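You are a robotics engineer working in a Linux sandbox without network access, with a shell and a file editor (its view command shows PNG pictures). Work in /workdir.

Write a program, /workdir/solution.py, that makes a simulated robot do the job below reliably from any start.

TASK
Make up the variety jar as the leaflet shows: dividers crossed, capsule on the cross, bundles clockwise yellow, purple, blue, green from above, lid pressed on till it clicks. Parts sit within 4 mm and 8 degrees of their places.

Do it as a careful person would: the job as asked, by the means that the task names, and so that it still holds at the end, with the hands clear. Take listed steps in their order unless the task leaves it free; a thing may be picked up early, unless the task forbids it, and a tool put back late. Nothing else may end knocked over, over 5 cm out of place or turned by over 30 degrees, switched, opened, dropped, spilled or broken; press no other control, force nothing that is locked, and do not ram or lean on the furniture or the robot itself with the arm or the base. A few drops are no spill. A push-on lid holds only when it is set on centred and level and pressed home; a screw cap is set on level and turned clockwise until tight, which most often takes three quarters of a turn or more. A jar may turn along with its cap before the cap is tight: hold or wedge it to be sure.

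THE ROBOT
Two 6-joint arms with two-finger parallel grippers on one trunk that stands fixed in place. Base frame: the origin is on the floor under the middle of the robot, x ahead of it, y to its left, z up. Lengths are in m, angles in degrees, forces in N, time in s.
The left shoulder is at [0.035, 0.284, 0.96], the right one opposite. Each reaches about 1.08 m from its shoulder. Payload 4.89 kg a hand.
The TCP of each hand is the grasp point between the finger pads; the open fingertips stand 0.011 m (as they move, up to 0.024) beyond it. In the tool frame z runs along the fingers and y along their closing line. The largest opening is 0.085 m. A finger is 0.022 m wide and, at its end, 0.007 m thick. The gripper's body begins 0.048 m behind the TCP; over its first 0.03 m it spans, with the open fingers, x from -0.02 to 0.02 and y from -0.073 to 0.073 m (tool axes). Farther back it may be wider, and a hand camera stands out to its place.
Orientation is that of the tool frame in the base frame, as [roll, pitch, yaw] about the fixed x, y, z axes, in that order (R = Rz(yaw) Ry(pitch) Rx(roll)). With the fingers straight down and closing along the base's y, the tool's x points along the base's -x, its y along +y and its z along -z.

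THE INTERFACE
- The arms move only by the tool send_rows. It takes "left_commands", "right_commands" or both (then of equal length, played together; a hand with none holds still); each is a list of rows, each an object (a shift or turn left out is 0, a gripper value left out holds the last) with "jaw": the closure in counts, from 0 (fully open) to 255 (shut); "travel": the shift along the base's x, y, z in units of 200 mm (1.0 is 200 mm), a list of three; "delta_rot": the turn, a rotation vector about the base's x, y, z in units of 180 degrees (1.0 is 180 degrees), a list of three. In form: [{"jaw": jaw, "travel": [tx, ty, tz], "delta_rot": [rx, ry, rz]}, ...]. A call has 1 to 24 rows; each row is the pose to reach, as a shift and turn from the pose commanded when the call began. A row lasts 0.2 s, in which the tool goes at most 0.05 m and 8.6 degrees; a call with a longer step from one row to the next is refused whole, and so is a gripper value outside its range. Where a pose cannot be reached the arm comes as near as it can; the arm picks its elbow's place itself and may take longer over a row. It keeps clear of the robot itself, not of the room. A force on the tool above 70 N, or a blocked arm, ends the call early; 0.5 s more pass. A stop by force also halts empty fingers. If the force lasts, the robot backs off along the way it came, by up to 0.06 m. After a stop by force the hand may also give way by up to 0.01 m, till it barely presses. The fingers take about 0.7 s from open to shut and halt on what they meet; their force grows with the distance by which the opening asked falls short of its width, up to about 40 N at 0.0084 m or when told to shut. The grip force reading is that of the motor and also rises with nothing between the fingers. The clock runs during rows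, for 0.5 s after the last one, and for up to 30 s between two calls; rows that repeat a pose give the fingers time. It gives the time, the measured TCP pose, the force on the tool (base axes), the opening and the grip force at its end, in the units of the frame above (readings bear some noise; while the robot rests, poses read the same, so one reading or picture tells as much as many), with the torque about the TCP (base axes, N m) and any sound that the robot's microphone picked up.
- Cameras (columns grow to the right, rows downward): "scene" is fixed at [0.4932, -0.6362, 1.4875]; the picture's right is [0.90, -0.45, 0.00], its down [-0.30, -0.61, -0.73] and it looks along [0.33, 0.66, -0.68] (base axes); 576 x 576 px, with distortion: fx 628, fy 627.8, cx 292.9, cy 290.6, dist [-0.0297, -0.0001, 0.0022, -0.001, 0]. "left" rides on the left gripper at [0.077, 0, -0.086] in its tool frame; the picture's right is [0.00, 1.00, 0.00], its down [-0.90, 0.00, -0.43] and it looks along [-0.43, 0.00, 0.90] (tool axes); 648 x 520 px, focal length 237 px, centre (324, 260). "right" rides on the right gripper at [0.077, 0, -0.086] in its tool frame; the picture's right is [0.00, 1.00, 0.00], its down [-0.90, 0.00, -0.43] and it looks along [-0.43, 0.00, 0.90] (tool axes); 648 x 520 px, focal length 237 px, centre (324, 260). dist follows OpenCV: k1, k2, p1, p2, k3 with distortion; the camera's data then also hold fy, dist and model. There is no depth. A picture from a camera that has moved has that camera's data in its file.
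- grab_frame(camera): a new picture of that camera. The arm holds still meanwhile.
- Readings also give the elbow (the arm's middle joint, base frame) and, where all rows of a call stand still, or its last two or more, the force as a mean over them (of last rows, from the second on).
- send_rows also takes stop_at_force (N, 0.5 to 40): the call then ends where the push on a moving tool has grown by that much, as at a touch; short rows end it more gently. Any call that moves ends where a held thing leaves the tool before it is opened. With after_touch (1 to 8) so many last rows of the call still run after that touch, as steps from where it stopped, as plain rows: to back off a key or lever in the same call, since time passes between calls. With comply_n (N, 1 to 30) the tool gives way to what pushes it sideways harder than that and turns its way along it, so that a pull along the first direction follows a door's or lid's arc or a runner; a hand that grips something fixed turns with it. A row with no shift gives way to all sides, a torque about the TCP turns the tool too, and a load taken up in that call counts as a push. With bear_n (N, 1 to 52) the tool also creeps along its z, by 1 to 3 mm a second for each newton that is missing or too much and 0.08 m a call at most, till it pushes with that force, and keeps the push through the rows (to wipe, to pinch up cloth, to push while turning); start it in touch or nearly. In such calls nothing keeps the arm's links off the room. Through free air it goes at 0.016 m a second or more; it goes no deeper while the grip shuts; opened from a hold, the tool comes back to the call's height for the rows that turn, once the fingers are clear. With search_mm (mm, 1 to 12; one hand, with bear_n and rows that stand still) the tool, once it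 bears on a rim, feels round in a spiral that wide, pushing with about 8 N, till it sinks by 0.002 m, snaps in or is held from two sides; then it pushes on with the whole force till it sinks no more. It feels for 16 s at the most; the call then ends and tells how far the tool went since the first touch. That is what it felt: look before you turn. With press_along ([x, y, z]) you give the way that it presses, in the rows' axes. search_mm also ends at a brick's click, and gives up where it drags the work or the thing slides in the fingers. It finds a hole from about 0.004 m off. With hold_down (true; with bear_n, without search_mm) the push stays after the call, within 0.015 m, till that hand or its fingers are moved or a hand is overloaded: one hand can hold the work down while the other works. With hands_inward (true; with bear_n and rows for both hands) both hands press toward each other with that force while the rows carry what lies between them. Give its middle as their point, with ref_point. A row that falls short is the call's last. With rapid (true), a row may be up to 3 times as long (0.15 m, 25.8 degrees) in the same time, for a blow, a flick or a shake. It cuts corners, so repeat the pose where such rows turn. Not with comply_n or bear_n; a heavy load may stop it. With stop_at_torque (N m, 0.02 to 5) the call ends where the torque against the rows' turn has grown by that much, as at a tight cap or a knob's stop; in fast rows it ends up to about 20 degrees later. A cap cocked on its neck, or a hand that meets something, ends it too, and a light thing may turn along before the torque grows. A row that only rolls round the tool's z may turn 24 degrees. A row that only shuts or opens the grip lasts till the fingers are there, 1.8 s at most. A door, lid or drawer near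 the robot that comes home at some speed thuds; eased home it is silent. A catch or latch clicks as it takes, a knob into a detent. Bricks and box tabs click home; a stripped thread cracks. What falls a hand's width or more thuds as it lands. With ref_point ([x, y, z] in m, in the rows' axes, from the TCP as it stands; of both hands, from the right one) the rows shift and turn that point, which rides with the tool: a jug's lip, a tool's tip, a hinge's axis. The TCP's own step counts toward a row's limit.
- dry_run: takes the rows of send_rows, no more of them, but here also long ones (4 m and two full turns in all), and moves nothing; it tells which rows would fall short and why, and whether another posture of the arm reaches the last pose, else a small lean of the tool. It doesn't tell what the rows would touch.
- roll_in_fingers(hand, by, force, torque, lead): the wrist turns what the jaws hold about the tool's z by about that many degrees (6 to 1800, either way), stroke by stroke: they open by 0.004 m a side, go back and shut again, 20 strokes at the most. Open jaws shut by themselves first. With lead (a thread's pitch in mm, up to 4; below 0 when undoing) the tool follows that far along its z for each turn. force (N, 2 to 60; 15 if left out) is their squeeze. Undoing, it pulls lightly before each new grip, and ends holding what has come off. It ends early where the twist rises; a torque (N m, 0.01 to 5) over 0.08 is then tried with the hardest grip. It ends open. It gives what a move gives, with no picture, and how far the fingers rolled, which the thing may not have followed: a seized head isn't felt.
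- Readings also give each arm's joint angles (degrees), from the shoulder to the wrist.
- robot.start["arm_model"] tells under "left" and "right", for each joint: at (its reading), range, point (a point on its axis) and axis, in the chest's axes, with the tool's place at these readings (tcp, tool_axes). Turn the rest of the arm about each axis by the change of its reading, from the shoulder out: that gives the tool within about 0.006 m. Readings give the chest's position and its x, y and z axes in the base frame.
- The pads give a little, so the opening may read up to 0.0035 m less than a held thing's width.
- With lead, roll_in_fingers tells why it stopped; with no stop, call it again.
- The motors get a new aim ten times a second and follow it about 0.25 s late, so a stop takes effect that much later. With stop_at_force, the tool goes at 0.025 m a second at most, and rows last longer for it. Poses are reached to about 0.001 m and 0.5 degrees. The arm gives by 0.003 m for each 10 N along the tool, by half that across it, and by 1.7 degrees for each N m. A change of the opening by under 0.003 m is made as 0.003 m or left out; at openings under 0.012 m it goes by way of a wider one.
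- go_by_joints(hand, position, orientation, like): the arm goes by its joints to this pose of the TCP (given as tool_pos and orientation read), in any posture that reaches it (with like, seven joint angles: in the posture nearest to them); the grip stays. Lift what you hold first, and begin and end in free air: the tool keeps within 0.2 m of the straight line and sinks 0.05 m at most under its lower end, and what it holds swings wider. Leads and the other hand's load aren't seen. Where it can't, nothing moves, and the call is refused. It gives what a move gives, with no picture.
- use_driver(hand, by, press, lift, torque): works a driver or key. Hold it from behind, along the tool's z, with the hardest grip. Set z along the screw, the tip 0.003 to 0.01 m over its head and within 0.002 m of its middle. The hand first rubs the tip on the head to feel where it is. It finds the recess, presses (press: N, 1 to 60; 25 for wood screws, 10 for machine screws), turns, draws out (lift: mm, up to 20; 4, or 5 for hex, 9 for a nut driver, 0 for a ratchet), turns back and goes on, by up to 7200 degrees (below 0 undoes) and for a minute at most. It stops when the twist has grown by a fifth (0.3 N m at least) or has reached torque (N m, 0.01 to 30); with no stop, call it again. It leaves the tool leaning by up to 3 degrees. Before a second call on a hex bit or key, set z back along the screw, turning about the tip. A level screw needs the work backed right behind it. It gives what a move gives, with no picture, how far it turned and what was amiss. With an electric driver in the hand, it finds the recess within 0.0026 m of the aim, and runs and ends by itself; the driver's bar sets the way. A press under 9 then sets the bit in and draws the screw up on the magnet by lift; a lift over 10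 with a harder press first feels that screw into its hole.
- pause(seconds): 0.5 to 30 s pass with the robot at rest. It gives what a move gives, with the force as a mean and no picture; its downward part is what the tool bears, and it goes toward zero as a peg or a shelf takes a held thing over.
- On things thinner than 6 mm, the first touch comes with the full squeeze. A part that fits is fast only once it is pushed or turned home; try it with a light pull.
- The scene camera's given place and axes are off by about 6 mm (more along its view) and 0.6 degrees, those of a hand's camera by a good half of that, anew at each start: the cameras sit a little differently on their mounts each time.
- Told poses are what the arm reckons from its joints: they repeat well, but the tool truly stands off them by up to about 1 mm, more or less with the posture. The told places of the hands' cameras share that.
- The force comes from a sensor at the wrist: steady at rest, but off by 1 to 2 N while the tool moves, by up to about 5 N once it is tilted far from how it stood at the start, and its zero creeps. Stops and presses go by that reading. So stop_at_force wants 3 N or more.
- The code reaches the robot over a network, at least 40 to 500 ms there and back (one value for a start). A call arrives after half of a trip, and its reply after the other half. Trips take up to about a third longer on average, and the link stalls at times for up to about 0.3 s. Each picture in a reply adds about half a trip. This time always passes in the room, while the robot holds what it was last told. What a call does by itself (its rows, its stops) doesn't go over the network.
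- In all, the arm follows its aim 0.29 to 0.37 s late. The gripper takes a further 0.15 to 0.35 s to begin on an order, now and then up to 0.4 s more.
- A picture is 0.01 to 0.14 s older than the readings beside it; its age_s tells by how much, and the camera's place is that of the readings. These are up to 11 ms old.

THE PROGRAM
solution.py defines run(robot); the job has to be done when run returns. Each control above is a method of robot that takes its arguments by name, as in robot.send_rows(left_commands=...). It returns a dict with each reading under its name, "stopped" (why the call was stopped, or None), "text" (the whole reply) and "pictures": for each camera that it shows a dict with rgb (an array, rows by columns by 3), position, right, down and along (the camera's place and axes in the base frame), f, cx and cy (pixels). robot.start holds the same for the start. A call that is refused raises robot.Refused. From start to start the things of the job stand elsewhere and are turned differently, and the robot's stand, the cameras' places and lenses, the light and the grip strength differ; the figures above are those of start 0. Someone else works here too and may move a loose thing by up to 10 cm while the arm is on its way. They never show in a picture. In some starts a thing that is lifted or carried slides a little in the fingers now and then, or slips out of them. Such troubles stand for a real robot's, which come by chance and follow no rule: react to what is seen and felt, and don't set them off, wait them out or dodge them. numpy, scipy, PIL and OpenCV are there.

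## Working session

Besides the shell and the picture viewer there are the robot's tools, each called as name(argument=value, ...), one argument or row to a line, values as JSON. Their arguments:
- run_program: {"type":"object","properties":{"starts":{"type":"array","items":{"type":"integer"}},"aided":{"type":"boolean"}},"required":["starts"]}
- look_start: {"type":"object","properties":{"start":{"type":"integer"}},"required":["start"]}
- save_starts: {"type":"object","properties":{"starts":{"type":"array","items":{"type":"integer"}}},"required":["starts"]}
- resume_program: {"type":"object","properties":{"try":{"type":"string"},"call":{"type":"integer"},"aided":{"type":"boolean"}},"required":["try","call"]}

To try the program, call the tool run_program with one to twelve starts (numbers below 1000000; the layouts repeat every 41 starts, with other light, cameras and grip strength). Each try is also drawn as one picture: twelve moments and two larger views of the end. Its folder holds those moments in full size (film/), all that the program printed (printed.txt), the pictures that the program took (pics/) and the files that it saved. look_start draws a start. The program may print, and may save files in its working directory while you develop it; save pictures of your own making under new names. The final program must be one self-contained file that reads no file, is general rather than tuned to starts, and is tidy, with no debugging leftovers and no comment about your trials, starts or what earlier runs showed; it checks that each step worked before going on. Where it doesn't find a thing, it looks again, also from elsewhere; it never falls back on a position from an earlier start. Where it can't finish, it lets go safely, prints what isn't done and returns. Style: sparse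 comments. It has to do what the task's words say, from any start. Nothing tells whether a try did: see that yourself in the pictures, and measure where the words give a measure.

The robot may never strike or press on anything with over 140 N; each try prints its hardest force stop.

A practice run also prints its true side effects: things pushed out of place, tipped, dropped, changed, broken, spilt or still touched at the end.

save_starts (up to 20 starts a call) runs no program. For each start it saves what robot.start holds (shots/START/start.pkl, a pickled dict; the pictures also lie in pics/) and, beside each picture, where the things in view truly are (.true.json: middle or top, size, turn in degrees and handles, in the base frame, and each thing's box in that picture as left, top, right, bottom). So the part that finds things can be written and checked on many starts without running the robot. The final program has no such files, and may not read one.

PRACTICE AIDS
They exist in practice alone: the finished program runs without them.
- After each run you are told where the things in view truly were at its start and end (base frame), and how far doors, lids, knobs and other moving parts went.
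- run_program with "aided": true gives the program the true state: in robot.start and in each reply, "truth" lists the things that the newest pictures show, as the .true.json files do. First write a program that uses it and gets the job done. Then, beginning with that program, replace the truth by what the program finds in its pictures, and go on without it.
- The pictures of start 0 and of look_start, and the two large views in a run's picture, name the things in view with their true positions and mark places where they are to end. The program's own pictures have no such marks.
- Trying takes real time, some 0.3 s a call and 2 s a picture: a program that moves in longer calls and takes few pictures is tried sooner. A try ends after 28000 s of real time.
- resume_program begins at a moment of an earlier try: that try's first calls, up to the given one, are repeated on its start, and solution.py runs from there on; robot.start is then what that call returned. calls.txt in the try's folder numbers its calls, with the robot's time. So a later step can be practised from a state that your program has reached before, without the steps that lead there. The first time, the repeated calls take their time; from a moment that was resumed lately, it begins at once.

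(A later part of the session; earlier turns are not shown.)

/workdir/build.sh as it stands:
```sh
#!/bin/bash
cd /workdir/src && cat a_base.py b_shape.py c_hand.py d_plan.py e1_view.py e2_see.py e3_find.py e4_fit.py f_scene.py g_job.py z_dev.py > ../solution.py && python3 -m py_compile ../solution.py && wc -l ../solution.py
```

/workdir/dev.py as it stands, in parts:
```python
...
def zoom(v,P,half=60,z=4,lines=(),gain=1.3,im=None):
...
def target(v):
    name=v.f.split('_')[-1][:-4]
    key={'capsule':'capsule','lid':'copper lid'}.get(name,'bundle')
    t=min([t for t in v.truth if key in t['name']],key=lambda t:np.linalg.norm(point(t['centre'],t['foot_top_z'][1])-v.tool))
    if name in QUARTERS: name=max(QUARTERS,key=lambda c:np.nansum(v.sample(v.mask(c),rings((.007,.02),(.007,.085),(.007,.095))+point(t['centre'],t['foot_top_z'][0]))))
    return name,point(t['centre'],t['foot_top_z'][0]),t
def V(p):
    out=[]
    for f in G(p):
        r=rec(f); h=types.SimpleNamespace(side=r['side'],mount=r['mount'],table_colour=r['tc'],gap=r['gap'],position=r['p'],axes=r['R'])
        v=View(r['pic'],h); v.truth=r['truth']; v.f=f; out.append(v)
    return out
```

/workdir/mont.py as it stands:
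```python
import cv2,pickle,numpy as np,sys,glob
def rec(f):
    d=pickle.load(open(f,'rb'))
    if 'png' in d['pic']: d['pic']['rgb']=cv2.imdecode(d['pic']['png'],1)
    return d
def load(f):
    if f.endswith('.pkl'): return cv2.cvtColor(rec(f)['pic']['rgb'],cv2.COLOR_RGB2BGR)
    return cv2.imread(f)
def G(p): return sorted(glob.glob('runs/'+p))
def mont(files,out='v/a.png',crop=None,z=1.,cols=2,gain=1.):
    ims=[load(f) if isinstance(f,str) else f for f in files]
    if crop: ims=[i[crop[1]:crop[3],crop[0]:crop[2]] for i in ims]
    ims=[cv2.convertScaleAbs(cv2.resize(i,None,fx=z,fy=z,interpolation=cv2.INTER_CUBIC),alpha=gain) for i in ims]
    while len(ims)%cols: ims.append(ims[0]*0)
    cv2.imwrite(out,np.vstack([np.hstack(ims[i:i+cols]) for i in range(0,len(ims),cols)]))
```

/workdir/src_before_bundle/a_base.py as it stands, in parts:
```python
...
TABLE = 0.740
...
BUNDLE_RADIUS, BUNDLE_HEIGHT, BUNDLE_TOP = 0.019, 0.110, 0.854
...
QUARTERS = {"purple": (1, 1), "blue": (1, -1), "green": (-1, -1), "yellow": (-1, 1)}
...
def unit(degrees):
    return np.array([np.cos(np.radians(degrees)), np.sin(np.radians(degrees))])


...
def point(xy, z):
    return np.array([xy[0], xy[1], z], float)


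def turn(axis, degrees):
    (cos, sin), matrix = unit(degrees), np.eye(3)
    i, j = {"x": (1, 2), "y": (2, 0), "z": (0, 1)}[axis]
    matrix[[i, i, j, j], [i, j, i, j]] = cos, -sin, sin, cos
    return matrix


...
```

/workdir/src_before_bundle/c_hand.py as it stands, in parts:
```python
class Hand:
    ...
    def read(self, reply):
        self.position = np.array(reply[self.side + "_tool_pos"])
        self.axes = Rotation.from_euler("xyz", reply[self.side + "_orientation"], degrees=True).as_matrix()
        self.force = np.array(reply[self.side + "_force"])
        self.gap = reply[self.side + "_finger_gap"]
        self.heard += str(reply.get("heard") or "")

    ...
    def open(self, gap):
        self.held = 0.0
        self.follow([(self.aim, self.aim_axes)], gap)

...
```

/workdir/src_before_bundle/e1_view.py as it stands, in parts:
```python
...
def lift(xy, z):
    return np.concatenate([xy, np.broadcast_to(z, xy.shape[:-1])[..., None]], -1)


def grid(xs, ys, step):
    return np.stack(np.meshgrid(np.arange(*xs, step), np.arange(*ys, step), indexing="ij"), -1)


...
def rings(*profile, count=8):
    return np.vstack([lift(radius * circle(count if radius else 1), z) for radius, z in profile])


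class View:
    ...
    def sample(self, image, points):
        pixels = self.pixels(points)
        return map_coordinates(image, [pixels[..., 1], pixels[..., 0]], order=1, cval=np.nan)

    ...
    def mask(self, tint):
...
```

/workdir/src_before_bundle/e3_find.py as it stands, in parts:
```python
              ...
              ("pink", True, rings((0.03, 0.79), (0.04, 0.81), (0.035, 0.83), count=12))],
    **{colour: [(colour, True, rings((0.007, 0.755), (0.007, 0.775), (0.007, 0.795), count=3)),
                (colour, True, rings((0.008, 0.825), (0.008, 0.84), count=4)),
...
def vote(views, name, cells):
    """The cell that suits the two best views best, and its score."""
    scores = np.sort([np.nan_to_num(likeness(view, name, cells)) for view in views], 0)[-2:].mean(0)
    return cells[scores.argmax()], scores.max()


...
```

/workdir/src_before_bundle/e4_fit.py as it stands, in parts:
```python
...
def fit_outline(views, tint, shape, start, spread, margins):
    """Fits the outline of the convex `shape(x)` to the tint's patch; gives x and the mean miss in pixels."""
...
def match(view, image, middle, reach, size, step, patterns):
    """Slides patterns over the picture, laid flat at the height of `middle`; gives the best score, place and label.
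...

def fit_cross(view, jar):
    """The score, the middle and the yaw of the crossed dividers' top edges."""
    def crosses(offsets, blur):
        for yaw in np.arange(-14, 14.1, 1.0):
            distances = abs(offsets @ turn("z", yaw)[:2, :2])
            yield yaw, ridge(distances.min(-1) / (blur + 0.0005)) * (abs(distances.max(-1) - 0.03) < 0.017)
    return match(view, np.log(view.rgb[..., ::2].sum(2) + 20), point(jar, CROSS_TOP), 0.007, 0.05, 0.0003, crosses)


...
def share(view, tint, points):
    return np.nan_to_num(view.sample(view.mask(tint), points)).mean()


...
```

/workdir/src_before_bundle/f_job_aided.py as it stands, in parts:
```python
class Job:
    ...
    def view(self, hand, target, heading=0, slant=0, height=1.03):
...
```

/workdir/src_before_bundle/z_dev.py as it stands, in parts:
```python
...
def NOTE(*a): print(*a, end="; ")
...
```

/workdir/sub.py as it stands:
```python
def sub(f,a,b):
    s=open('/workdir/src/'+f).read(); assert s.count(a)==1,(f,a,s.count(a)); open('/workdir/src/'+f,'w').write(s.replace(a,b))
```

run_program(
  starts=[0,1,2,3,4,5,6,7,8,9,10,11],
  aided=true,
)

```text
start 0: the program ran to its end; ended at 141 s after 66 calls; force stops 0; side effects: none; picture: runs/091_start0/film.png
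truly, at the start (base frame, m): slotted divider middle [0.807, 0.26, 0.798], turned -68.0 degrees; slotted divider middle [0.862, 0.282, 0.798], turned -68.0 degrees; drying capsule middle [0.799, -0.052, 0.752], turned 126.0 degrees; small bundle middle [0.85, -0.297, 0.799], turned -73.0 degrees; small bundle middle [0.726, -0.267, 0.799], turned -61.0 degrees; small bundle middle [0.773, -0.344, 0.799], turned -49.0 degrees; small bundle middle [0.803, -0.22, 0.799], turned -37.0 degrees; knobbed copper lid middle [0.754, 0.448, 0.757], turned 8.0 degrees; variety jar middle [0.775, 0.03, 0.817], turned -90.0 degrees; bundle tray middle [0.788, -0.282, 0.748], turned -58.0 degrees
truly, at the end (base frame, m): slotted divider middle [0.807, 0.26, 0.798], turned -68.0 degrees; slotted divider middle [0.862, 0.282, 0.798], turned -68.0 degrees; drying capsule middle [0.799, -0.052, 0.752], turned 126.0 degrees; small bundle middle [0.955, -0.198, 0.759], turned -75.0 degrees; small bundle middle [0.726, -0.267, 0.799], turned -61.0 degrees; small bundle middle [0.773, -0.344, 0.799], turned -49.0 degrees; small bundle middle [0.803, -0.22, 0.799], turned -37.0 degrees; knobbed copper lid middle [0.754, 0.448, 0.757], turned 8.0 degrees; leaflet middle [1.082, -0.01, 0.873], turned -81.0 degrees; bundle tray middle [0.788, -0.282, 0.748], turned -58.0 degrees; variety jar middle [0.775, 0.03, 0.817], turned -90.0 degrees
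DROP 0.28; yellow it slipped out of the fingers; 4 [([955, -198, 759], 90, -75.0)]

start 1: the program ran to its end; ended at 144 s after 66 calls; force stops 0; side effects: none; picture: runs/091_start1/film.png
truly, at the start (base frame, m): slotted divider middle [0.718, 0.231, 0.798], turned -83.0 degrees; slotted divider middle [0.777, 0.238, 0.798], turned -83.0 degrees; drying capsule middle [0.903, 0.146, 0.752], turned 129.0 degrees; small bundle middle [0.906, -0.332, 0.799], turned -100.0 degrees; small bundle middle [0.808, -0.25, 0.799], turned -88.0 degrees; small bundle middle [0.816, -0.34, 0.799], turned -76.0 degrees; small bundle middle [0.898, -0.243, 0.799], turned -64.0 degrees; knobbed copper lid middle [0.766, 0.54, 0.757], turned -173.0 degrees; bundle tray middle [0.857, -0.291, 0.748], turned -85.0 degrees; variety jar middle [0.775, 0.08, 0.817], turned -90.0 degrees; divider stand middle [0.747, 0.234, 0.755], turned -83.0 degrees
truly, at the end (base frame, m): slotted divider middle [0.718, 0.231, 0.798], turned -83.0 degrees; slotted divider middle [0.777, 0.238, 0.798], turned -83.0 degrees; drying capsule middle [0.903, 0.146, 0.752], turned 129.0 degrees; small bundle middle [0.906, -0.332, 0.799], turned -100.0 degrees; small bundle middle [0.808, -0.25, 0.799], turned -88.0 degrees; small bundle middle [0.816, -0.34, 0.799], turned -76.0 degrees; small bundle middle [0.891, -0.074, 0.759], turned 38.0 degrees; knobbed copper lid middle [0.766, 0.54, 0.757], turned -173.0 degrees; variety jar middle [0.775, 0.08, 0.817], turned -90.0 degrees; leaflet middle [1.07, 0.089, 0.873], turned -101.0 degrees; bundle tray middle [0.857, -0.291, 0.748], turned -85.0 degrees; divider stand middle [0.747, 0.234, 0.755], turned -83.0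 degrees
DROP 0.77; purple it slipped out of the fingers; 4 [([891, -74, 759], 90, 38.0)]

start 2: the program ran to its end; ended at 136 s after 66 calls; force stops 0; side effects: none; picture: runs/091_start2/film.png
truly, at the start (base frame, m): slotted divider middle [0.825, 0.289, 0.798], turned -114.0 degrees; slotted divider middle [0.88, 0.265, 0.798], turned -114.0 degrees; drying capsule middle [0.907, 0.021, 0.752], turned 67.0 degrees; small bundle middle [0.838, -0.222, 0.799], turned -79.0 degrees; small bundle middle [0.718, -0.181, 0.799], turned -67.0 degrees; small bundle middle [0.758, -0.262, 0.799], turned -55.0 degrees; small bundle middle [0.798, -0.141, 0.799], turned -43.0 degrees; knobbed copper lid middle [0.686, 0.18, 0.757], turned 73.0 degrees; bundle tray middle [0.778, -0.201, 0.748], turned -64.0 degrees; variety jar middle [0.775, 0.03, 0.817], turned -90.0 degrees
truly, at the end (base frame, m): slotted divider middle [0.825, 0.289, 0.798], turned -114.0 degrees; slotted divider middle [0.88, 0.265, 0.798], turned -114.0 degrees; drying capsule middle [0.907, 0.021, 0.752], turned 67.0 degrees; small bundle middle [0.82, -0.238, 0.769], turned -29.0 degrees; small bundle middle [0.718, -0.181, 0.799], turned -67.0 degrees; small bundle middle [0.758, -0.262, 0.799], turned -55.0 degrees; small bundle middle [0.798, -0.141, 0.799], turned -43.0 degrees; knobbed copper lid middle [0.686, 0.18, 0.757], turned 73.0 degrees; bundle tray middle [0.778, -0.201, 0.748], turned -64.0 degrees; variety jar middle [0.775, 0.03, 0.817], turned -90.0 degrees; leaflet middle [1.099, 0.107, 0.873], turned -71.0 degrees
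DROP 0.21; yellow it slipped out of the fingers; 4 [([820, -238, 769], 83, -29.0)]

start 3: the program ran to its end; ended at 145 s after 61 calls; force stops 0; side effects: none; picture: runs/091_start3/film.png
truly, at the start (base frame, m): slotted divider middle [0.69, 0.347, 0.798], turned -120.0 degrees; slotted divider middle [0.742, 0.317, 0.798], turned -120.0 degrees; drying capsule middle [0.922, -0.037, 0.752], turned -6.0 degrees; small bundle middle [0.932, -0.347, 0.799], turned -95.0 degrees; small bundle middle [0.828, -0.273, 0.799], turned -83.0 degrees; small bundle middle [0.843, -0.362, 0.799], turned -71.0 degrees; small bundle middle [0.917, -0.258, 0.799], turned -59.0 degrees; knobbed copper lid middle [0.914, 0.413, 0.757], turned 89.0 degrees; divider stand middle [0.716, 0.332, 0.755], turned -120.0 degrees; variety jar middle [0.775, 0.03, 0.817], turned -90.0 degrees
truly, at the end (base frame, m): slotted divider middle [0.69, 0.347, 0.798], turned -120.0 degrees; slotted divider middle [0.742, 0.317, 0.798], turned -120.0 degrees; drying capsule middle [0.922, -0.037, 0.752], turned -6.0 degrees; small bundle middle [0.932, -0.347, 0.799], turned -95.0 degrees; small bundle middle [0.827, -0.272, 0.799], turned -95.0 degrees; small bundle middle [0.843, -0.362, 0.799], turned -71.0 degrees; small bundle middle [0.917, -0.258, 0.799], turned -59.0 degrees; knobbed copper lid middle [0.914, 0.413, 0.757], turned 89.0 degrees; variety jar middle [0.775, 0.03, 0.817], turned -90.0 degrees
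DROP 0.05; green it slipped out of the fingers; 4 []

start 4: the program ran to its end; ended at 151 s after 66 calls; force stops 0; side effects: none; picture: runs/091_start4/film.png
truly, at the start (base frame, m): slotted divider middle [0.794, 0.17, 0.798], turned -72.0 degrees; slotted divider middle [0.851, 0.189, 0.798], turned -72.0 degrees; drying capsule middle [0.676, -0.069, 0.752], turned 3.0 degrees; small bundle middle [0.949, -0.352, 0.799], turned -112.0 degrees; small bundle middle [0.871, -0.252, 0.799], turned -100.0 degrees; small bundle middle [0.859, -0.341, 0.799], turned -88.0 degrees; small bundle middle [0.96, -0.263, 0.799], turned -76.0 degrees; knobbed copper lid middle [0.864, 0.528, 0.757], turned 128.0 degrees; variety jar middle [0.775, 0.03, 0.817], turned -90.0 degrees
truly, at the end (base frame, m): slotted divider middle [0.794, 0.17, 0.798], turned -72.0 degrees; slotted divider middle [0.851, 0.189, 0.798], turned -72.0 degrees; drying capsule middle [0.676, -0.069, 0.752], turned 3.0 degrees; small bundle middle [0.95, -0.353, 0.799], turned -112.0 degrees; small bundle middle [0.888, -0.31, 0.763], turned -159.0 degrees; small bundle middle [0.859, -0.341, 0.799], turned -88.0 degrees; small bundle middle [0.96, -0.263, 0.799], turned -76.0 degrees; knobbed copper lid middle [0.864, 0.528, 0.757], turned 128.0 degrees; bundle tray middle [0.91, -0.302, 0.748], turned -97.0 degrees; variety jar middle [0.775, 0.03, 0.817], turned -90.0 degrees
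DROP 0.07; green it slipped out of the fingers; 4 [([888, -310, 763], 90, -159.0)]

start 5: the program ran to its end; ended at 156 s after 66 calls; force stops 0; side effects: none; picture: runs/091_start5/film.png
truly, at the start (base frame, m): slotted divider middle [0.696, 0.285, 0.798], turned -86.0 degrees; slotted divider middle [0.756, 0.289, 0.798], turned -86.0 degrees; drying capsule middle [0.724, 0.158, 0.752], turned 40.0 degrees; small bundle middle [0.808, -0.409, 0.799], turned -104.0 degrees; small bundle middle [0.716, -0.321, 0.799], turned -92.0 degrees; small bundle middle [0.718, -0.411, 0.799], turned -80.0 degrees; small bundle middle [0.806, -0.319, 0.799], turned -68.0 degrees; knobbed copper lid middle [0.705, 0.542, 0.757], turned 148.0 degrees; bundle tray middle [0.762, -0.365, 0.748], turned -89.0 degrees; variety jar middle [0.775, 0.03, 0.817], turned -90.0 degrees; divider stand middle [0.726, 0.287, 0.755], turned -86.0 degrees
truly, at the end (base frame, m): slotted divider middle [0.696, 0.285, 0.798], turned -86.0 degrees; slotted divider middle [0.756, 0.289, 0.798], turned -86.0 degrees; drying capsule middle [0.724, 0.158, 0.752], turned 40.0 degrees; small bundle middle [0.808, -0.409, 0.799], turned -104.0 degrees; small bundle middle [0.716, -0.321, 0.799], turned -92.0 degrees; small bundle middle [0.718, -0.411, 0.799], turned -80.0 degrees; small bundle middle [0.683, -0.2, 0.759], turned -129.0 degrees; knobbed copper lid middle [0.705, 0.542, 0.757], turned 148.0 degrees; variety jar middle [0.775, 0.03, 0.817], turned -90.0 degrees; bundle tray middle [0.762, -0.365, 0.748], turned -89.0 degrees
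DROP 0.41; purple it slipped out of the fingers; 4 [([683, -200, 759], 90, -129.0)]

start 6: the program ran to its end; ended at 162 s after 66 calls; force stops 0; side effects: none; picture: runs/091_start6/film.png
truly, at the start (base frame, m): slotted divider middle [0.68, 0.395, 0.798], turned -77.0 degrees; slotted divider middle [0.738, 0.409, 0.798], turned -77.0 degrees; drying capsule middle [0.856, 0.176, 0.752], turned -79.0 degrees; small bundle middle [0.8, -0.221, 0.799], turned -140.0 degrees; small bundle middle [0.778, -0.096, 0.799], turned -128.0 degrees; small bundle middle [0.726, -0.17, 0.799], turned -116.0 degrees; small bundle middle [0.851, -0.147, 0.799], turned -104.0 degrees; knobbed copper lid middle [0.707, 0.574, 0.757], turned 168.0 degrees; bundle tray middle [0.789, -0.159, 0.748], turned -125.0 degrees; divider stand middle [0.709, 0.402, 0.755], turned -77.0 degrees; variety jar middle [0.775, 0.13, 0.817], turned -90.0 degrees
truly, at the end (base frame, m): slotted divider middle [0.68, 0.395, 0.798], turned -77.0 degrees; slotted divider middle [0.738, 0.409, 0.798], turned -77.0 degrees; drying capsule middle [0.856, 0.176, 0.752], turned -79.0 degrees; small bundle middle [0.8, -0.221, 0.799], turned -140.0 degrees; small bundle middle [0.778, -0.096, 0.799], turned -128.0 degrees; small bundle middle [0.726, -0.17, 0.799], turned -116.0 degrees; small bundle middle [0.884, 0.089, 0.759], turned 13.0 degrees; knobbed copper lid middle [0.707, 0.574, 0.757], turned 168.0 degrees; variety jar middle [0.775, 0.13, 0.817], turned -90.0 degrees; leaflet middle [1.089, 0.152, 0.873], turned -77.0 degrees; bundle tray middle [0.789, -0.159, 0.748], turned -125.0 degrees; divider stand middle [0.709, 0.402, 0.755], turned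 -77.0 degrees
DROP 0.60; purple it slipped out of the fingers; 4 [([884, 89, 759], 90, 13.0)]

start 7: the program ran to its end; ended at 148 s after 71 calls; force stops 0; side effects: none; picture: runs/091_start7/film.png
truly, at the start (base frame, m): slotted divider middle [0.644, 0.191, 0.798], turned -81.0 degrees; slotted divider middle [0.703, 0.201, 0.798], turned -81.0 degrees; drying capsule middle [0.822, 0.018, 0.752], turned 58.0 degrees; small bundle middle [0.758, -0.349, 0.799], turned -137.0 degrees; small bundle middle [0.73, -0.225, 0.799], turned -125.0 degrees; small bundle middle [0.682, -0.301, 0.799], turned -113.0 degrees; small bundle middle [0.806, -0.273, 0.799], turned -101.0 degrees; knobbed copper lid middle [0.936, 0.346, 0.757], turned 93.0 degrees; bundle tray middle [0.744, -0.287, 0.748], turned -122.0 degrees; variety jar middle [0.775, -0.07, 0.817], turned -90.0 degrees; divider stand middle [0.674, 0.196, 0.755], turned -81.0 degrees
truly, at the end (base frame, m): slotted divider middle [0.644, 0.191, 0.798], turned -81.0 degrees; slotted divider middle [0.703, 0.201, 0.798], turned -81.0 degrees; drying capsule middle [0.822, 0.018, 0.752], turned 58.0 degrees; small bundle middle [0.697, -0.226, 0.763], turned -30.0 degrees; small bundle middle [0.761, -0.301, 0.763], turned 176.0 degrees; small bundle middle [0.682, -0.303, 0.799], turned -113.0 degrees; small bundle middle [0.806, -0.273, 0.799], turned -101.0 degrees; knobbed copper lid middle [0.936, 0.346, 0.757], turned 93.0 degrees; bundle tray middle [0.744, -0.287, 0.748], turned -122.0 degrees; variety jar middle [0.775, -0.07, 0.817], turned -90.0 degrees; leaflet middle [1.058, 0.008, 0.873], turned -86.0 degrees
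DROP 0.77; yellow it slipped out of the fingers; 4 [([697, -226, 763], 90, -30.0), ([761, -301, 763], 90, 176.0)]

start 8: the program ran to its end; ended at 136 s after 61 calls; force stops 0; side effects: none; picture: runs/091_start8/film.png
truly, at the start (base frame, m): slotted divider middle [0.774, 0.302, 0.798], turned -88.0 degrees; slotted divider middle [0.834, 0.305, 0.798], turned -88.0 degrees; drying capsule middle [0.702, -0.038, 0.752], turned -155.0 degrees; small bundle middle [0.75, -0.27, 0.799], turned -98.0 degrees; small bundle middle [0.651, -0.191, 0.799], turned -86.0 degrees; small bundle middle [0.661, -0.28, 0.799], turned -74.0 degrees; small bundle middle [0.74, -0.18, 0.799], turned -62.0 degrees; knobbed copper lid middle [0.668, 0.331, 0.757], turned 90.0 degrees; bundle tray middle [0.701, -0.23, 0.748], turned -83.0 degrees; variety jar middle [0.775, 0.08, 0.817], turned -90.0 degrees; divider stand middle [0.804, 0.304, 0.755], turned -88.0 degrees
truly, at the end (base frame, m): slotted divider middle [0.774, 0.302, 0.798], turned -88.0 degrees; slotted divider middle [0.834, 0.305, 0.798], turned -88.0 degrees; drying capsule middle [0.702, -0.038, 0.752], turned -155.0 degrees; small bundle middle [0.75, -0.27, 0.799], turned -98.0 degrees; small bundle middle [0.651, -0.191, 0.799], turned -86.0 degrees; small bundle middle [0.687, -0.214, 0.799], turned -68.0 degrees; small bundle middle [0.74, -0.18, 0.799], turned -62.0 degrees; knobbed copper lid middle [0.668, 0.331, 0.757], turned 90.0 degrees; variety jar middle [0.775, 0.08, 0.817], turned -90.0 degrees; bundle tray middle [0.701, -0.23, 0.748], turned -83.0 degrees
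DROP 0.20; blue it slipped out of the fingers; 4 []

start 9: the program ran to its end; ended at 148 s after 67 calls; force stops 0; side effects: none; picture: runs/091_start9/film.png
truly, at the start (base frame, m): slotted divider middle [0.905, 0.154, 0.798], turned -79.0 degrees; slotted divider middle [0.964, 0.165, 0.798], turned -79.0 degrees; drying capsule middle [0.819, 0.252, 0.752], turned 138.0 degrees; small bundle middle [0.95, -0.41, 0.799], turned -97.0 degrees; small bundle middle [0.849, -0.334, 0.799], turned -85.0 degrees; small bundle middle [0.861, -0.423, 0.799], turned -73.0 degrees; small bundle middle [0.938, -0.321, 0.799], turned -61.0 degrees; knobbed copper lid middle [0.967, 0.442, 0.757], turned -169.0 degrees; divider stand middle [0.934, 0.159, 0.755], turned -79.0 degrees; variety jar middle [0.875, -0.02, 0.817], turned -90.0 degrees; bundle tray middle [0.899, -0.372, 0.748], turned -82.0 degrees
truly, at the end (base frame, m): slotted divider middle [0.905, 0.154, 0.798], turned -79.0 degrees; slotted divider middle [0.964, 0.165, 0.798], turned -79.0 degrees; drying capsule middle [0.819, 0.252, 0.752], turned 138.0 degrees; small bundle middle [0.95, -0.41, 0.799], turned -97.0 degrees; small bundle middle [0.849, -0.334, 0.799], turned -85.0 degrees; small bundle middle [0.861, -0.423, 0.799], turned -73.0 degrees; small bundle middle [0.931, -0.212, 0.759], turned -110.0 degrees; knobbed copper lid middle [0.967, 0.442, 0.757], turned -169.0 degrees; variety jar middle [0.875, -0.02, 0.817], turned -90.0 degrees; bundle tray middle [0.899, -0.372, 0.748], turned -82.0 degrees; leaflet middle [1.13, 0.009, 0.873], turned -90.0 degrees; divider stand middle [0.934, 0.159, 0.755], turned -79.0 degrees
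DROP 0.72; purple it slipped out of the fingers; 4 [([931, -212, 759], 90, -110.0)]

start 10: the program ran to its end; ended at 133 s after 64 calls; force stops 0; side effects: none; picture: runs/091_start10/film.png
truly, at the start (base frame, m): slotted divider middle [0.839, 0.229, 0.798], turned -88.0 degrees; slotted divider middle [0.899, 0.231, 0.798], turned -88.0 degrees; drying capsule middle [0.669, 0.161, 0.752], turned -50.0 degrees; small bundle middle [0.804, -0.206, 0.799], turned -84.0 degrees; small bundle middle [0.687, -0.155, 0.799], turned -72.0 degrees; small bundle middle [0.72, -0.239, 0.799], turned -60.0 degrees; small bundle middle [0.771, -0.123, 0.799], turned -48.0 degrees; knobbed copper lid middle [0.695, 0.426, 0.757], turned -132.0 degrees; variety jar middle [0.775, 0.08, 0.817], turned -90.0 degrees; divider stand middle [0.869, 0.23, 0.755], turned -88.0 degrees; bundle tray middle [0.746, -0.181, 0.748], turned -69.0 degrees
truly, at the end (base frame, m): slotted divider middle [0.839, 0.229, 0.798], turned -88.0 degrees; slotted divider middle [0.899, 0.231, 0.798], turned -88.0 degrees; drying capsule middle [0.669, 0.161, 0.752], turned -50.0 degrees; small bundle middle [0.804, -0.207, 0.799], turned -84.0 degrees; small bundle middle [0.687, -0.155, 0.799], turned -72.0 degrees; small bundle middle [0.72, -0.239, 0.799], turned -60.0 degrees; small bundle middle [0.906, -0.021, 0.759], turned 9.0 degrees; knobbed copper lid middle [0.695, 0.426, 0.757], turned -132.0 degrees; variety jar middle [0.775, 0.08, 0.817], turned -90.0 degrees; bundle tray middle [0.745, -0.181, 0.748], turned -69.0 degrees; leaflet middle [1.041, 0.164, 0.873], turned -91.0 degrees; divider stand middle [0.869, 0.23, 0.755], turned -88.0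 degrees
DROP 0.61; purple it slipped out of the fingers; 4 [([906, -21, 759], 90, 9.0)]

start 11: the program ran to its end; ended at 137 s after 67 calls; force stops 0; side effects: none; picture: runs/091_start11/film.png
truly, at the start (base frame, m): slotted divider middle [0.812, 0.202, 0.798], turned -78.0 degrees; slotted divider middle [0.87, 0.214, 0.798], turned -78.0 degrees; drying capsule middle [0.88, -0.022, 0.752], turned 135.0 degrees; small bundle middle [0.773, -0.306, 0.799], turned -101.0 degrees; small bundle middle [0.677, -0.222, 0.799], turned -89.0 degrees; small bundle middle [0.683, -0.312, 0.799], turned -77.0 degrees; small bundle middle [0.767, -0.216, 0.799], turned -65.0 degrees; knobbed copper lid middle [0.761, 0.369, 0.757], turned 121.0 degrees; bundle tray middle [0.725, -0.264, 0.748], turned -86.0 degrees
truly, at the end (base frame, m): slotted divider middle [0.812, 0.202, 0.798], turned -78.0 degrees; slotted divider middle [0.87, 0.214, 0.798], turned -78.0 degrees; drying capsule middle [0.88, -0.022, 0.752], turned 135.0 degrees; small bundle middle [0.773, -0.306, 0.799], turned -101.0 degrees; small bundle middle [0.676, -0.22, 0.799], turned -90.0 degrees; small bundle middle [0.674, -0.327, 0.799], turned -65.0 degrees; small bundle middle [0.723, -0.258, 0.763], turned -59.0 degrees; knobbed copper lid middle [0.761, 0.369, 0.757], turned 121.0 degrees; bundle tray middle [0.725, -0.264, 0.748], turned -86.0 degrees; variety jar middle [0.775, -0.02, 0.817], turned -90.0 degrees
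DROP 0.08; purple it slipped out of the fingers; 4 [([723, -258, 763], 90, -59.0)]
```

```bash
cd /workdir && python3 - <<'E'
from mont import *
fs=[]
for s in (0,1,2,4,5,6,7,9,10,11):
    g=G(f'091_start{s}/*lying*.pkl'); fs+=g[:1] if s!=7 else g[::2]
fs+=G('091_start4/*lying*.pkl')[1:]
mont(fs,crop=(224,50,424,250),z=1.6,cols=4,gain=1.2)
E
cat dev.py; python3 - <<'E'
import pickle,glob
r=pickle.load(open(sorted(glob.glob('/workdir/runs/091_start2/*lying*.pkl'))[0],'rb'))
print([t for t in r['truth'] if 'small' in t['name']][0])
E
```

```text
import json,pickle,glob,sys,os,types,warnings
warnings.simplefilter('ignore')
from mont import *
for f in ['a_base','b_shape','c_hand','d_plan','e1_view']+[x for x in ['e2_see','e3_find','e4_fit'] if os.path.exists('src/'+x+'.py')]:
    exec(open('src/'+f+'.py').read())
def shot(s,c):
    st=pickle.load(open(f'shots/{s}/start.pkl','rb'))
    return st['pictures'][c], json.load(open(f'shots/{s}/pics/000_{c}.true.json'))['things']
class Run:
    def __init__(s,d):
        s.d=d; s.hands={k:types.SimpleNamespace(side=k,mount=np.zeros(6),table_colour=None) for k in ('left','right')}
        for k,h in s.hands.items():
            v=s.views(k+'_survey')
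            if v: h.table_colour=np.median([x.table_colour() for x in v],0)
    def views(s,tag):
        out=[]
        for f in G(f'{s.d}/*{tag}*.pkl'):
            r=rec(f); h=s.hands[r['side']]; h.gap,h.position,h.axes=r['gap'],r['p'],r['R']
            v=View(r['pic'],h); v.truth=r['truth']; v.f=f; out.append(v)
        return out
    def truth(s,name,tag='survey'):
        out=[]
        for f in G(f'{s.d}/*{tag}*.pkl'):
            for t in rec(f)['truth'] or []:
                if name in t['name'] and not any(np.linalg.norm(np.subtract(t['centre'],o['centre']))<0.004 for o in out): out.append(t)
        return out
D20=[f'020_start{k}' for k in (1,4,5,6,8,10,12,13)]
PAL=dict(yellow=(0,255,255),green=(0,255,0),blue=(255,100,0),purple=(255,0,160),orange=(0,128,255),pink=(200,150,255),lid=(0,0,200),wood=(90,130,130),white=(255,255,255))
def classes(v):
    out=np.zeros(v.rgb.shape,np.float32); best=np.zeros(v.rgb.shape[:2])
    for k,c in PAL.items():
        m=np.nan_to_num(v.mask(k)); w=m>best
        out[w]=(m[...,None]*np.array(c))[w]; best=np.maximum(best,m)
    out[np.isnan(v.blind)]=v.rgb[np.isnan(v.blind)][:,::-1]*.7+(40,0,0)
    return out.astype(np.uint8)
def bgr(v): return np.ascontiguousarray(v.rgb[...,::-1]).astype(np.uint8)
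def crun(d):
    r=Run(d); jar=np.array(r.truth('variety','cal')[0]['centre'][:2]); r.jar={}
    f=f'v/cal_{d}.pkl'
    if not os.path.exists(f):
        pickle.dump({s:calibrate(r.views(s+'_cal'),jar) for s in ('left','right')},open(f,'wb'))
    for s,(m,c) in pickle.load(open(f,'rb')).items(): r.hands[s].mount=m; r.jar[s]=c
    return r
def zoom(v,P,half=60,z=4,lines=(),gain=1.3,im=None):
    c=v.pixels(P); x0,y0=int(c[0])-half,int(c[1])-half
    im=bgr(v) if im is None else im
    M=np.array([[z,0,-x0*z+(z-1)/2],[0,z,-y0*z+(z-1)/2]],float)
    o=cv2.convertScaleAbs(cv2.warpAffine(im,M,(2*half*z,2*half*z),flags=cv2.INTER_CUBIC),alpha=gain)
    for L in lines:
        q=(v.pixels(L)@M[:,:2].T+M[:,2])
        cv2.polylines(o,[np.round(q*16).astype(np.int32)],True,(0,255,0),1,cv2.LINE_AA,4)
    return o
np.set_printoptions(precision=2,suppress=True,linewidth=200)
def hull3(v,P):
    px=v.pixels(P); return P[cv2.convexHull(px.astype(np.float32),returnPoints=False)[:,0]]
def colour(v,t):
    return max(QUARTERS,key=lambda c:np.nansum(v.sample(v.mask(c),rings((.007,.76),(.007,.83),(.007,.84))+point(t['centre'],0))))
def target(v):
    name=v.f.split('_')[-1][:-4]
    key={'capsule':'capsule','lid':'copper lid'}.get(name,'bundle')
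    t=min([t for t in v.truth if key in t['name']],key=lambda t:np.linalg.norm(point(t['centre'],t['foot_top_z'][1])-v.tool))
    if name in QUARTERS: name=max(QUARTERS,key=lambda c:np.nansum(v.sample(v.mask(c),rings((.007,.02),(.007,.085),(.007,.095))+point(t['centre'],t['foot_top_z'][0]))))
    return name,point(t['centre'],t['foot_top_z'][0]),t
def V(p):
    out=[]
    for f in G(p):
        r=rec(f); h=types.SimpleNamespace(side=r['side'],mount=r['mount'],table_colour=r['tc'],gap=r['gap'],position=r['p'],axes=r['R'])
        v=View(r['pic'],h); v.truth=r['truth']; v.f=f; out.append(v)
    return out
{'name': 'small bundle', 'centre': [0.82, -0.238, 0.769], 'size': [0.038, 0.038, 0.11], 'yaw': -29.0, 'tilt': 83, 'foot_top_z': [0.739, 0.799]}
```

View /workdir/v/a.png

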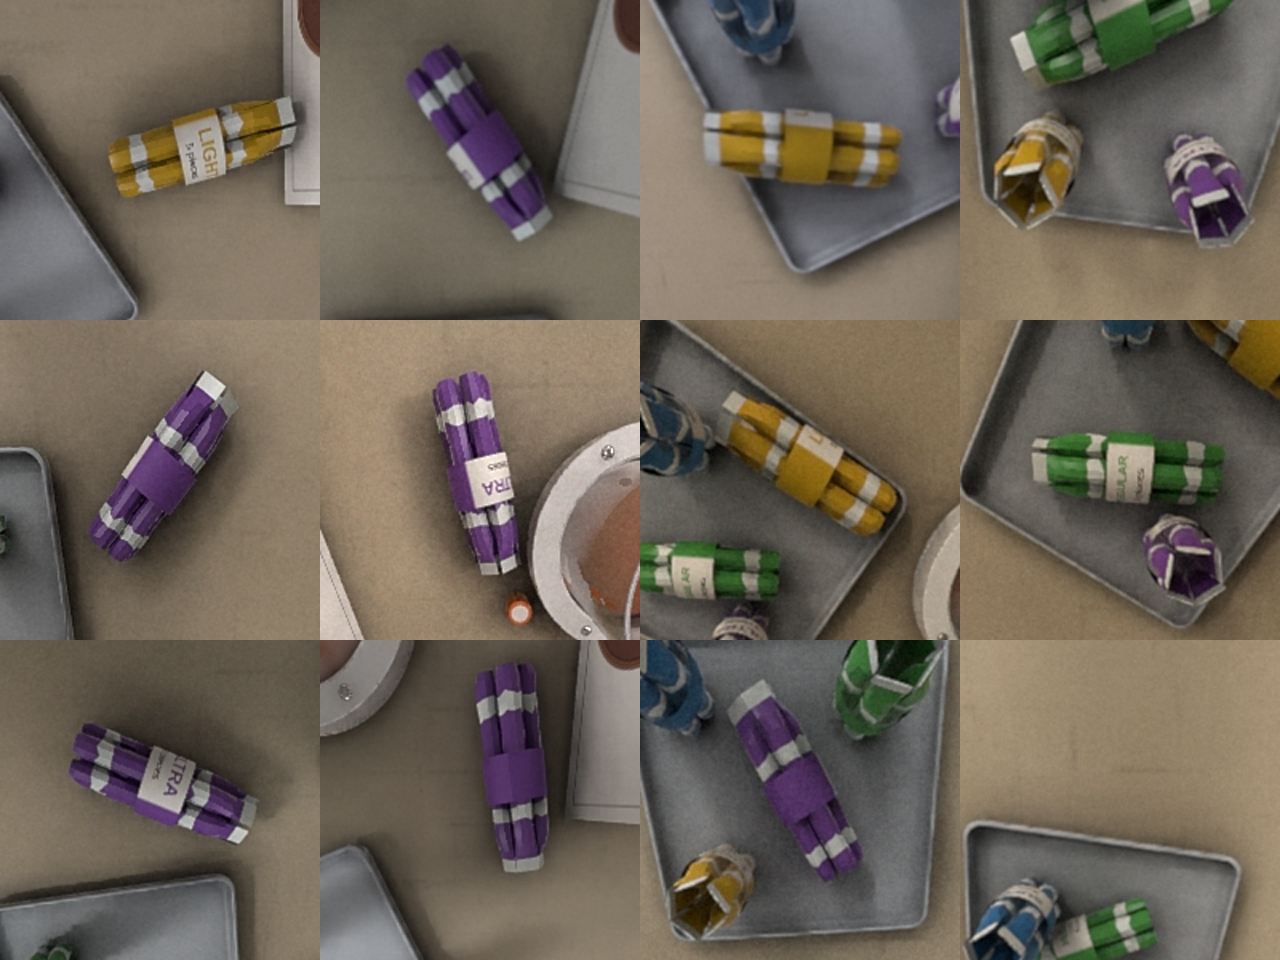

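```bash
cd /workdir && python3 - <<'E'
from sub import sub
sub('e4_fit.py','''def fit_cross(view, jar):''','''def fit_stripes(view, colour, near):
    """The middle of a bundle that lies near there and the way to its top, by its stripes; None if it does not."""
    def bundles(offsets, blur):
        for yaw in range(0, 360, 4):
            along, across = (offsets @ turn("z", yaw)[:2, :2] * 1000).transpose(2, 0, 1)
            stripes = np.array([-1, 1, -2, 1, 0, -2, 1, -2])[np.digitize(along, [-55, -41, -30, -7, 23, 33, 47])]
            yield yaw, np.where(abs(across) < 14, stripes, -0.5 * (abs(abs(across) - 25) < 5)) * (abs(along) < 60)
    score, middle, yaw = match(view, view.mask(colour), point(near, TABLE + 0.034), 0.08, 0.068, 0.0015, bundles)
    NOTE("stripes %.2f" % score) if score > 0.35 else 0  # dev
    return (point(middle, TABLE + BUNDLE_RADIUS), point(unit(yaw), 0)) if score > 0.5 else None


def fit_cross(view, jar):''')
sub('e3_find.py','''    **{colour: [(colour, True, rings((0.007, 0.755)''','''    **{"fallen " + colour: [(colour, True, rings((0.005, 0.765), (0.014, 0.765)))] for colour in QUARTERS},
    **{colour: [(colour, True, rings((0.007, 0.755)''')
E
cat > t8.py <<'E'
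from dev import *
import time
S=[]
src=open('src/e4_fit.py').read()
i=src.index('def fit_stripes'); j=src.index('def fit_cross')
exec(src[i:j].replace('''    NOTE("stripes %.2f" % score) if score > 0.35 else 0  # dev\n''','    return score, middle, yaw\n'))
TC=grid((0.58, 1.1), (-0.68, 0.68), 0.004).reshape(-1, 2)
ims=[]
for s in range(12):
    sv=V(f'091_start{s}/*survey*.pkl')[-4:]
    for k,v in enumerate(V(f'091_start{s}/*lying*.pkl')):
        ts=[t for t in v.truth if 'small' in t['name'] and t['tilt']>5]
        t=ts[0] if len(ts)==1 else min(ts,key=lambda t:np.linalg.norm(t['centre'][:2]-v.eye[:2]-np.array([.1,-.03])*(k%2)))
        c=np.array(t['centre'])
        col=max(QUARTERS,key=lambda q:np.nansum(v.sample(v.mask(q),c+rings((.01,.01),(.02,0)))))
        t0=time.time(); sc,m,y=fit_stripes(v,col,c[:2]+[.02,-.02])
        a=vote(sv,col,TC); b=vote(sv,'fallen '+col,TC)
        print(s,col,'%.2f'%sc,np.round((m-c[:2])*1000),'yaw %d/%d'%(y,t['yaw']),'eye',np.round((v.eye-c)[:2]*1000),*([] if k%2 else ['stand %.2f %.0f fallen %.2f %.0f'%(a[1],1000*np.linalg.norm(a[0]-c[:2]),b[1],1000*np.linalg.norm(b[0]-c[:2]))]))
        if k%2==0:
            p=point(m,.774); ims.append(zoom(v,p,70,2,[np.array([p,p+point(.055*unit(y),0),p+point(.04*unit(y+15),0)])]))
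mont(ims,cols=6)
out=[]
for f in G('087_start*/*top_[ypbg]*.pkl')+G('091_start*/*top_[ypbg]*.pkl'):
    v=V(f[5:])[0]; name,foot,t=target(v)
    out.append((fit_stripes(v,name,foot[:2])[0],np.linalg.norm((v.eye-foot)[:2])))
out=np.array(sorted(out)); print(len(out),out[-6:].T, time.time()-t0)
E
python3 t8.py
```

```text
0 yellow 0.69 [-2.  3.] yaw 16/-75 eye [-23.  -3.] stand 0.18 68 fallen 0.91 23
0 yellow 0.77 [-4.  4.] yaw 12/-75 eye [-101.   32.]
1 purple 0.76 [-2.  1.] yaw 308/38 eye [-5. -1.] stand 0.40 36 fallen 0.92 6
1 purple 0.78 [-4.  1.] yaw 308/38 eye [-98.  25.]
2 yellow 0.71 [1. 2.] yaw 264/-29 eye [ 3. -2.] stand 0.35 29 fallen 0.87 16
2 yellow 0.70 [-1.  2.] yaw 268/-29 eye [-99.  27.]
4 green 0.70 [1. 3.] yaw 292/-159 eye [2. 1.] stand 0.44 48 fallen 0.97 49
4 green 0.71 [1. 3.] yaw 296/-159 eye [-99.  30.]
5 purple 0.76 [ 1. -1.] yaw 140/-129 eye [-2. -1.] stand 0.67 18 fallen 1.00 5
5 purple 0.71 [-2. -4.] yaw 144/-129 eye [-102.   29.]
6 purple 0.70 [ 2. -1.] yaw 104/13 eye [ 2. -3.] stand 0.25 41 fallen 0.79 21
6 purple 0.60 [-1. -2.] yaw 104/13 eye [-102.   28.]
7 yellow 0.78 [1. 4.] yaw 240/-30 eye [ 2. -4.] stand 0.43 30 fallen 0.89 9
7 yellow 0.76 [-1.  6.] yaw 240/-30 eye [-98.  26.]
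7 green 0.65 [-1.  4.] yaw 268/176 eye [ 1. -5.] stand 0.35 27 fallen 0.87 13
7 green 0.72 [-4.  4.] yaw 268/176 eye [-98.  27.]
9 purple 0.68 [-2.  1.] yaw 340/-110 eye [-3. -4.] stand 0.40 60 fallen 0.93 51
9 purple 0.76 [-4.  1.] yaw 340/-110 eye [-96.  28.]
10 purple 0.76 [-1. -1.] yaw 280/9 eye [-21.  -9.] stand 0.40 29 fallen 1.00 10
10 purple 0.79 [-4. -1.] yaw 280/9 eye [-100.   30.]
11 purple 0.79 [2. 1.] yaw 212/-59 eye [ 2. -0.] stand 0.50 4 fallen 1.00 2
11 purple 0.74 [1. 3.] yaw 212/-59 eye [-98.  30.]
56 [[0.53 0.53 0.54 0.54 0.55 0.56]
 [0.08 0.07 0.13 0.08 0.1  0.1 ]] 16.290005922317505
```

View /workdir/v/a.png

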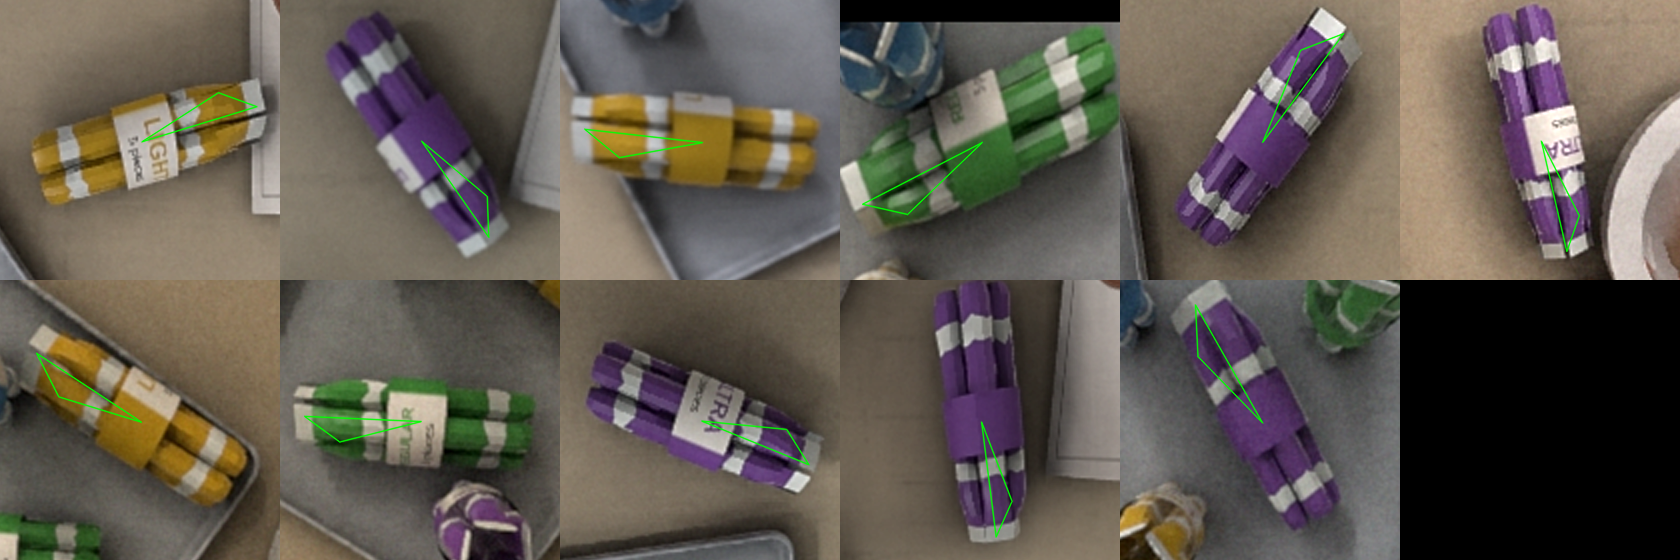

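```bash
cd /workdir && cat > t8.py <<'E'
from dev import *
src=open('src/e4_fit.py').read()
i=src.index('def fit_stripes'); j=src.index('def fit_cross')
exec(src[i:j].replace('''    NOTE("stripes %.2f" % score) if score > 0.35 else 0  # dev\n''','    return score, middle, yaw\n'))
def feats(v,col,near):
    sc,m,y=fit_stripes(v,col,near)
    A=turn('z',y)
    def sh(xs,ys): return share(v,col,point(m,.774)+lift(grid(xs,ys,.002).reshape(-1,2),0.)@A.T)
    side=max(sh((.01,.06),(.022,.03)),sh((.01,.06),(-.03,-.022)))
    segs=[sh(x,(-.01,.011)) for x in ((-.052,-.043),(-.027,-.009),(.035,.045))]
    out=rings((0.017,-.052),(0.019,-.03),(0.019,.025),(.0135,.047),count=16)
    x,miss=fit_outline([v],col,lambda x:x[:3]+out@(turn('z',x[3])@turn('y',x[4])).T,[*m,.761,y,90],np.array([.005,.005,.004,4,3]),(14,8))
    return sc,side,min(segs),miss
L=[]
for s in range(12):
    for k,v in enumerate(V(f'091_start{s}/*lying*.pkl')):
        ts=[t for t in v.truth if 'small' in t['name'] and t['tilt']>5]
        t=ts[0] if len(ts)==1 else min(ts,key=lambda t:np.linalg.norm(t['centre'][:2]-v.eye[:2]-np.array([.1,-.03])*(k%2)))
        c=np.array(t['centre'])
        col=max(QUARTERS,key=lambda q:np.nansum(v.sample(v.mask(q),c+rings((.01,.01),(.02,0)))))
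        L.append(feats(v,col,c[:2]+[.02,-.02]))
print(np.array(L).T)
out=[]
for f in G('08[67]_start*/*top_[ypbg]*.pkl')+G('091_start*/*top_[ypbg]*.pkl'):
    v=V(f[5:])[0]; name,foot,t=target(v)
    out.append(feats(v,name,foot[:2]))
out=np.array(sorted(out)); print(len(out)); print(out[-22:].T); print(out[out[:,0]>.4].min(0),out[out[:,0]>.4].max(0))
E
python3 t8.py
```

```text
[[0.69 0.77 0.76 0.78 0.71 0.7  0.7  0.71 0.76 0.71 0.7  0.6  0.78 0.76 0.65 0.72 0.68 0.76 0.76 0.79 0.79 0.74]
 [0.   0.   0.   0.   0.   0.   0.   0.   0.   0.   0.   0.   0.   0.   0.   0.   0.   0.   0.   0.   0.   0.  ]
 [0.89 0.99 0.94 0.99 0.89 0.95 0.94 0.74 0.99 0.95 0.91 0.74 0.94 0.95 0.89 0.91 0.89 0.97 0.98 1.   0.98 0.95]
 [0.52 0.35 0.6  0.48 0.62 0.6  0.54 1.21 0.52 0.45 0.4  0.76 0.5  0.43 0.33 0.43 0.47 0.47 0.39 0.33 0.55 0.24]]
68
[[0.49 0.49 0.5  0.5  0.5  0.5  0.5  0.5  0.5  0.51 0.51 0.51 0.51 0.51 0.52 0.52 0.53 0.53 0.54 0.54 0.55 0.56]
 [0.   0.   0.   0.   0.   0.   0.   0.   0.   0.   0.   0.   0.   0.   0.   0.   0.   0.   0.   0.   0.   0.  ]
 [0.   0.   0.   0.   0.   0.   0.   0.   0.   0.   0.   0.   0.   0.   0.   0.   0.   0.   0.   0.   0.   0.  ]
 [4.9  8.53 8.94 7.82 9.25 7.63 4.89 8.57 7.42 8.53 6.99 9.47 4.42 7.91 9.03 7.66 7.26 8.74 3.   8.28 4.05 3.04]]
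[0.43 0.   0.   3.  ] [0.56 0.   0.   9.47]
```

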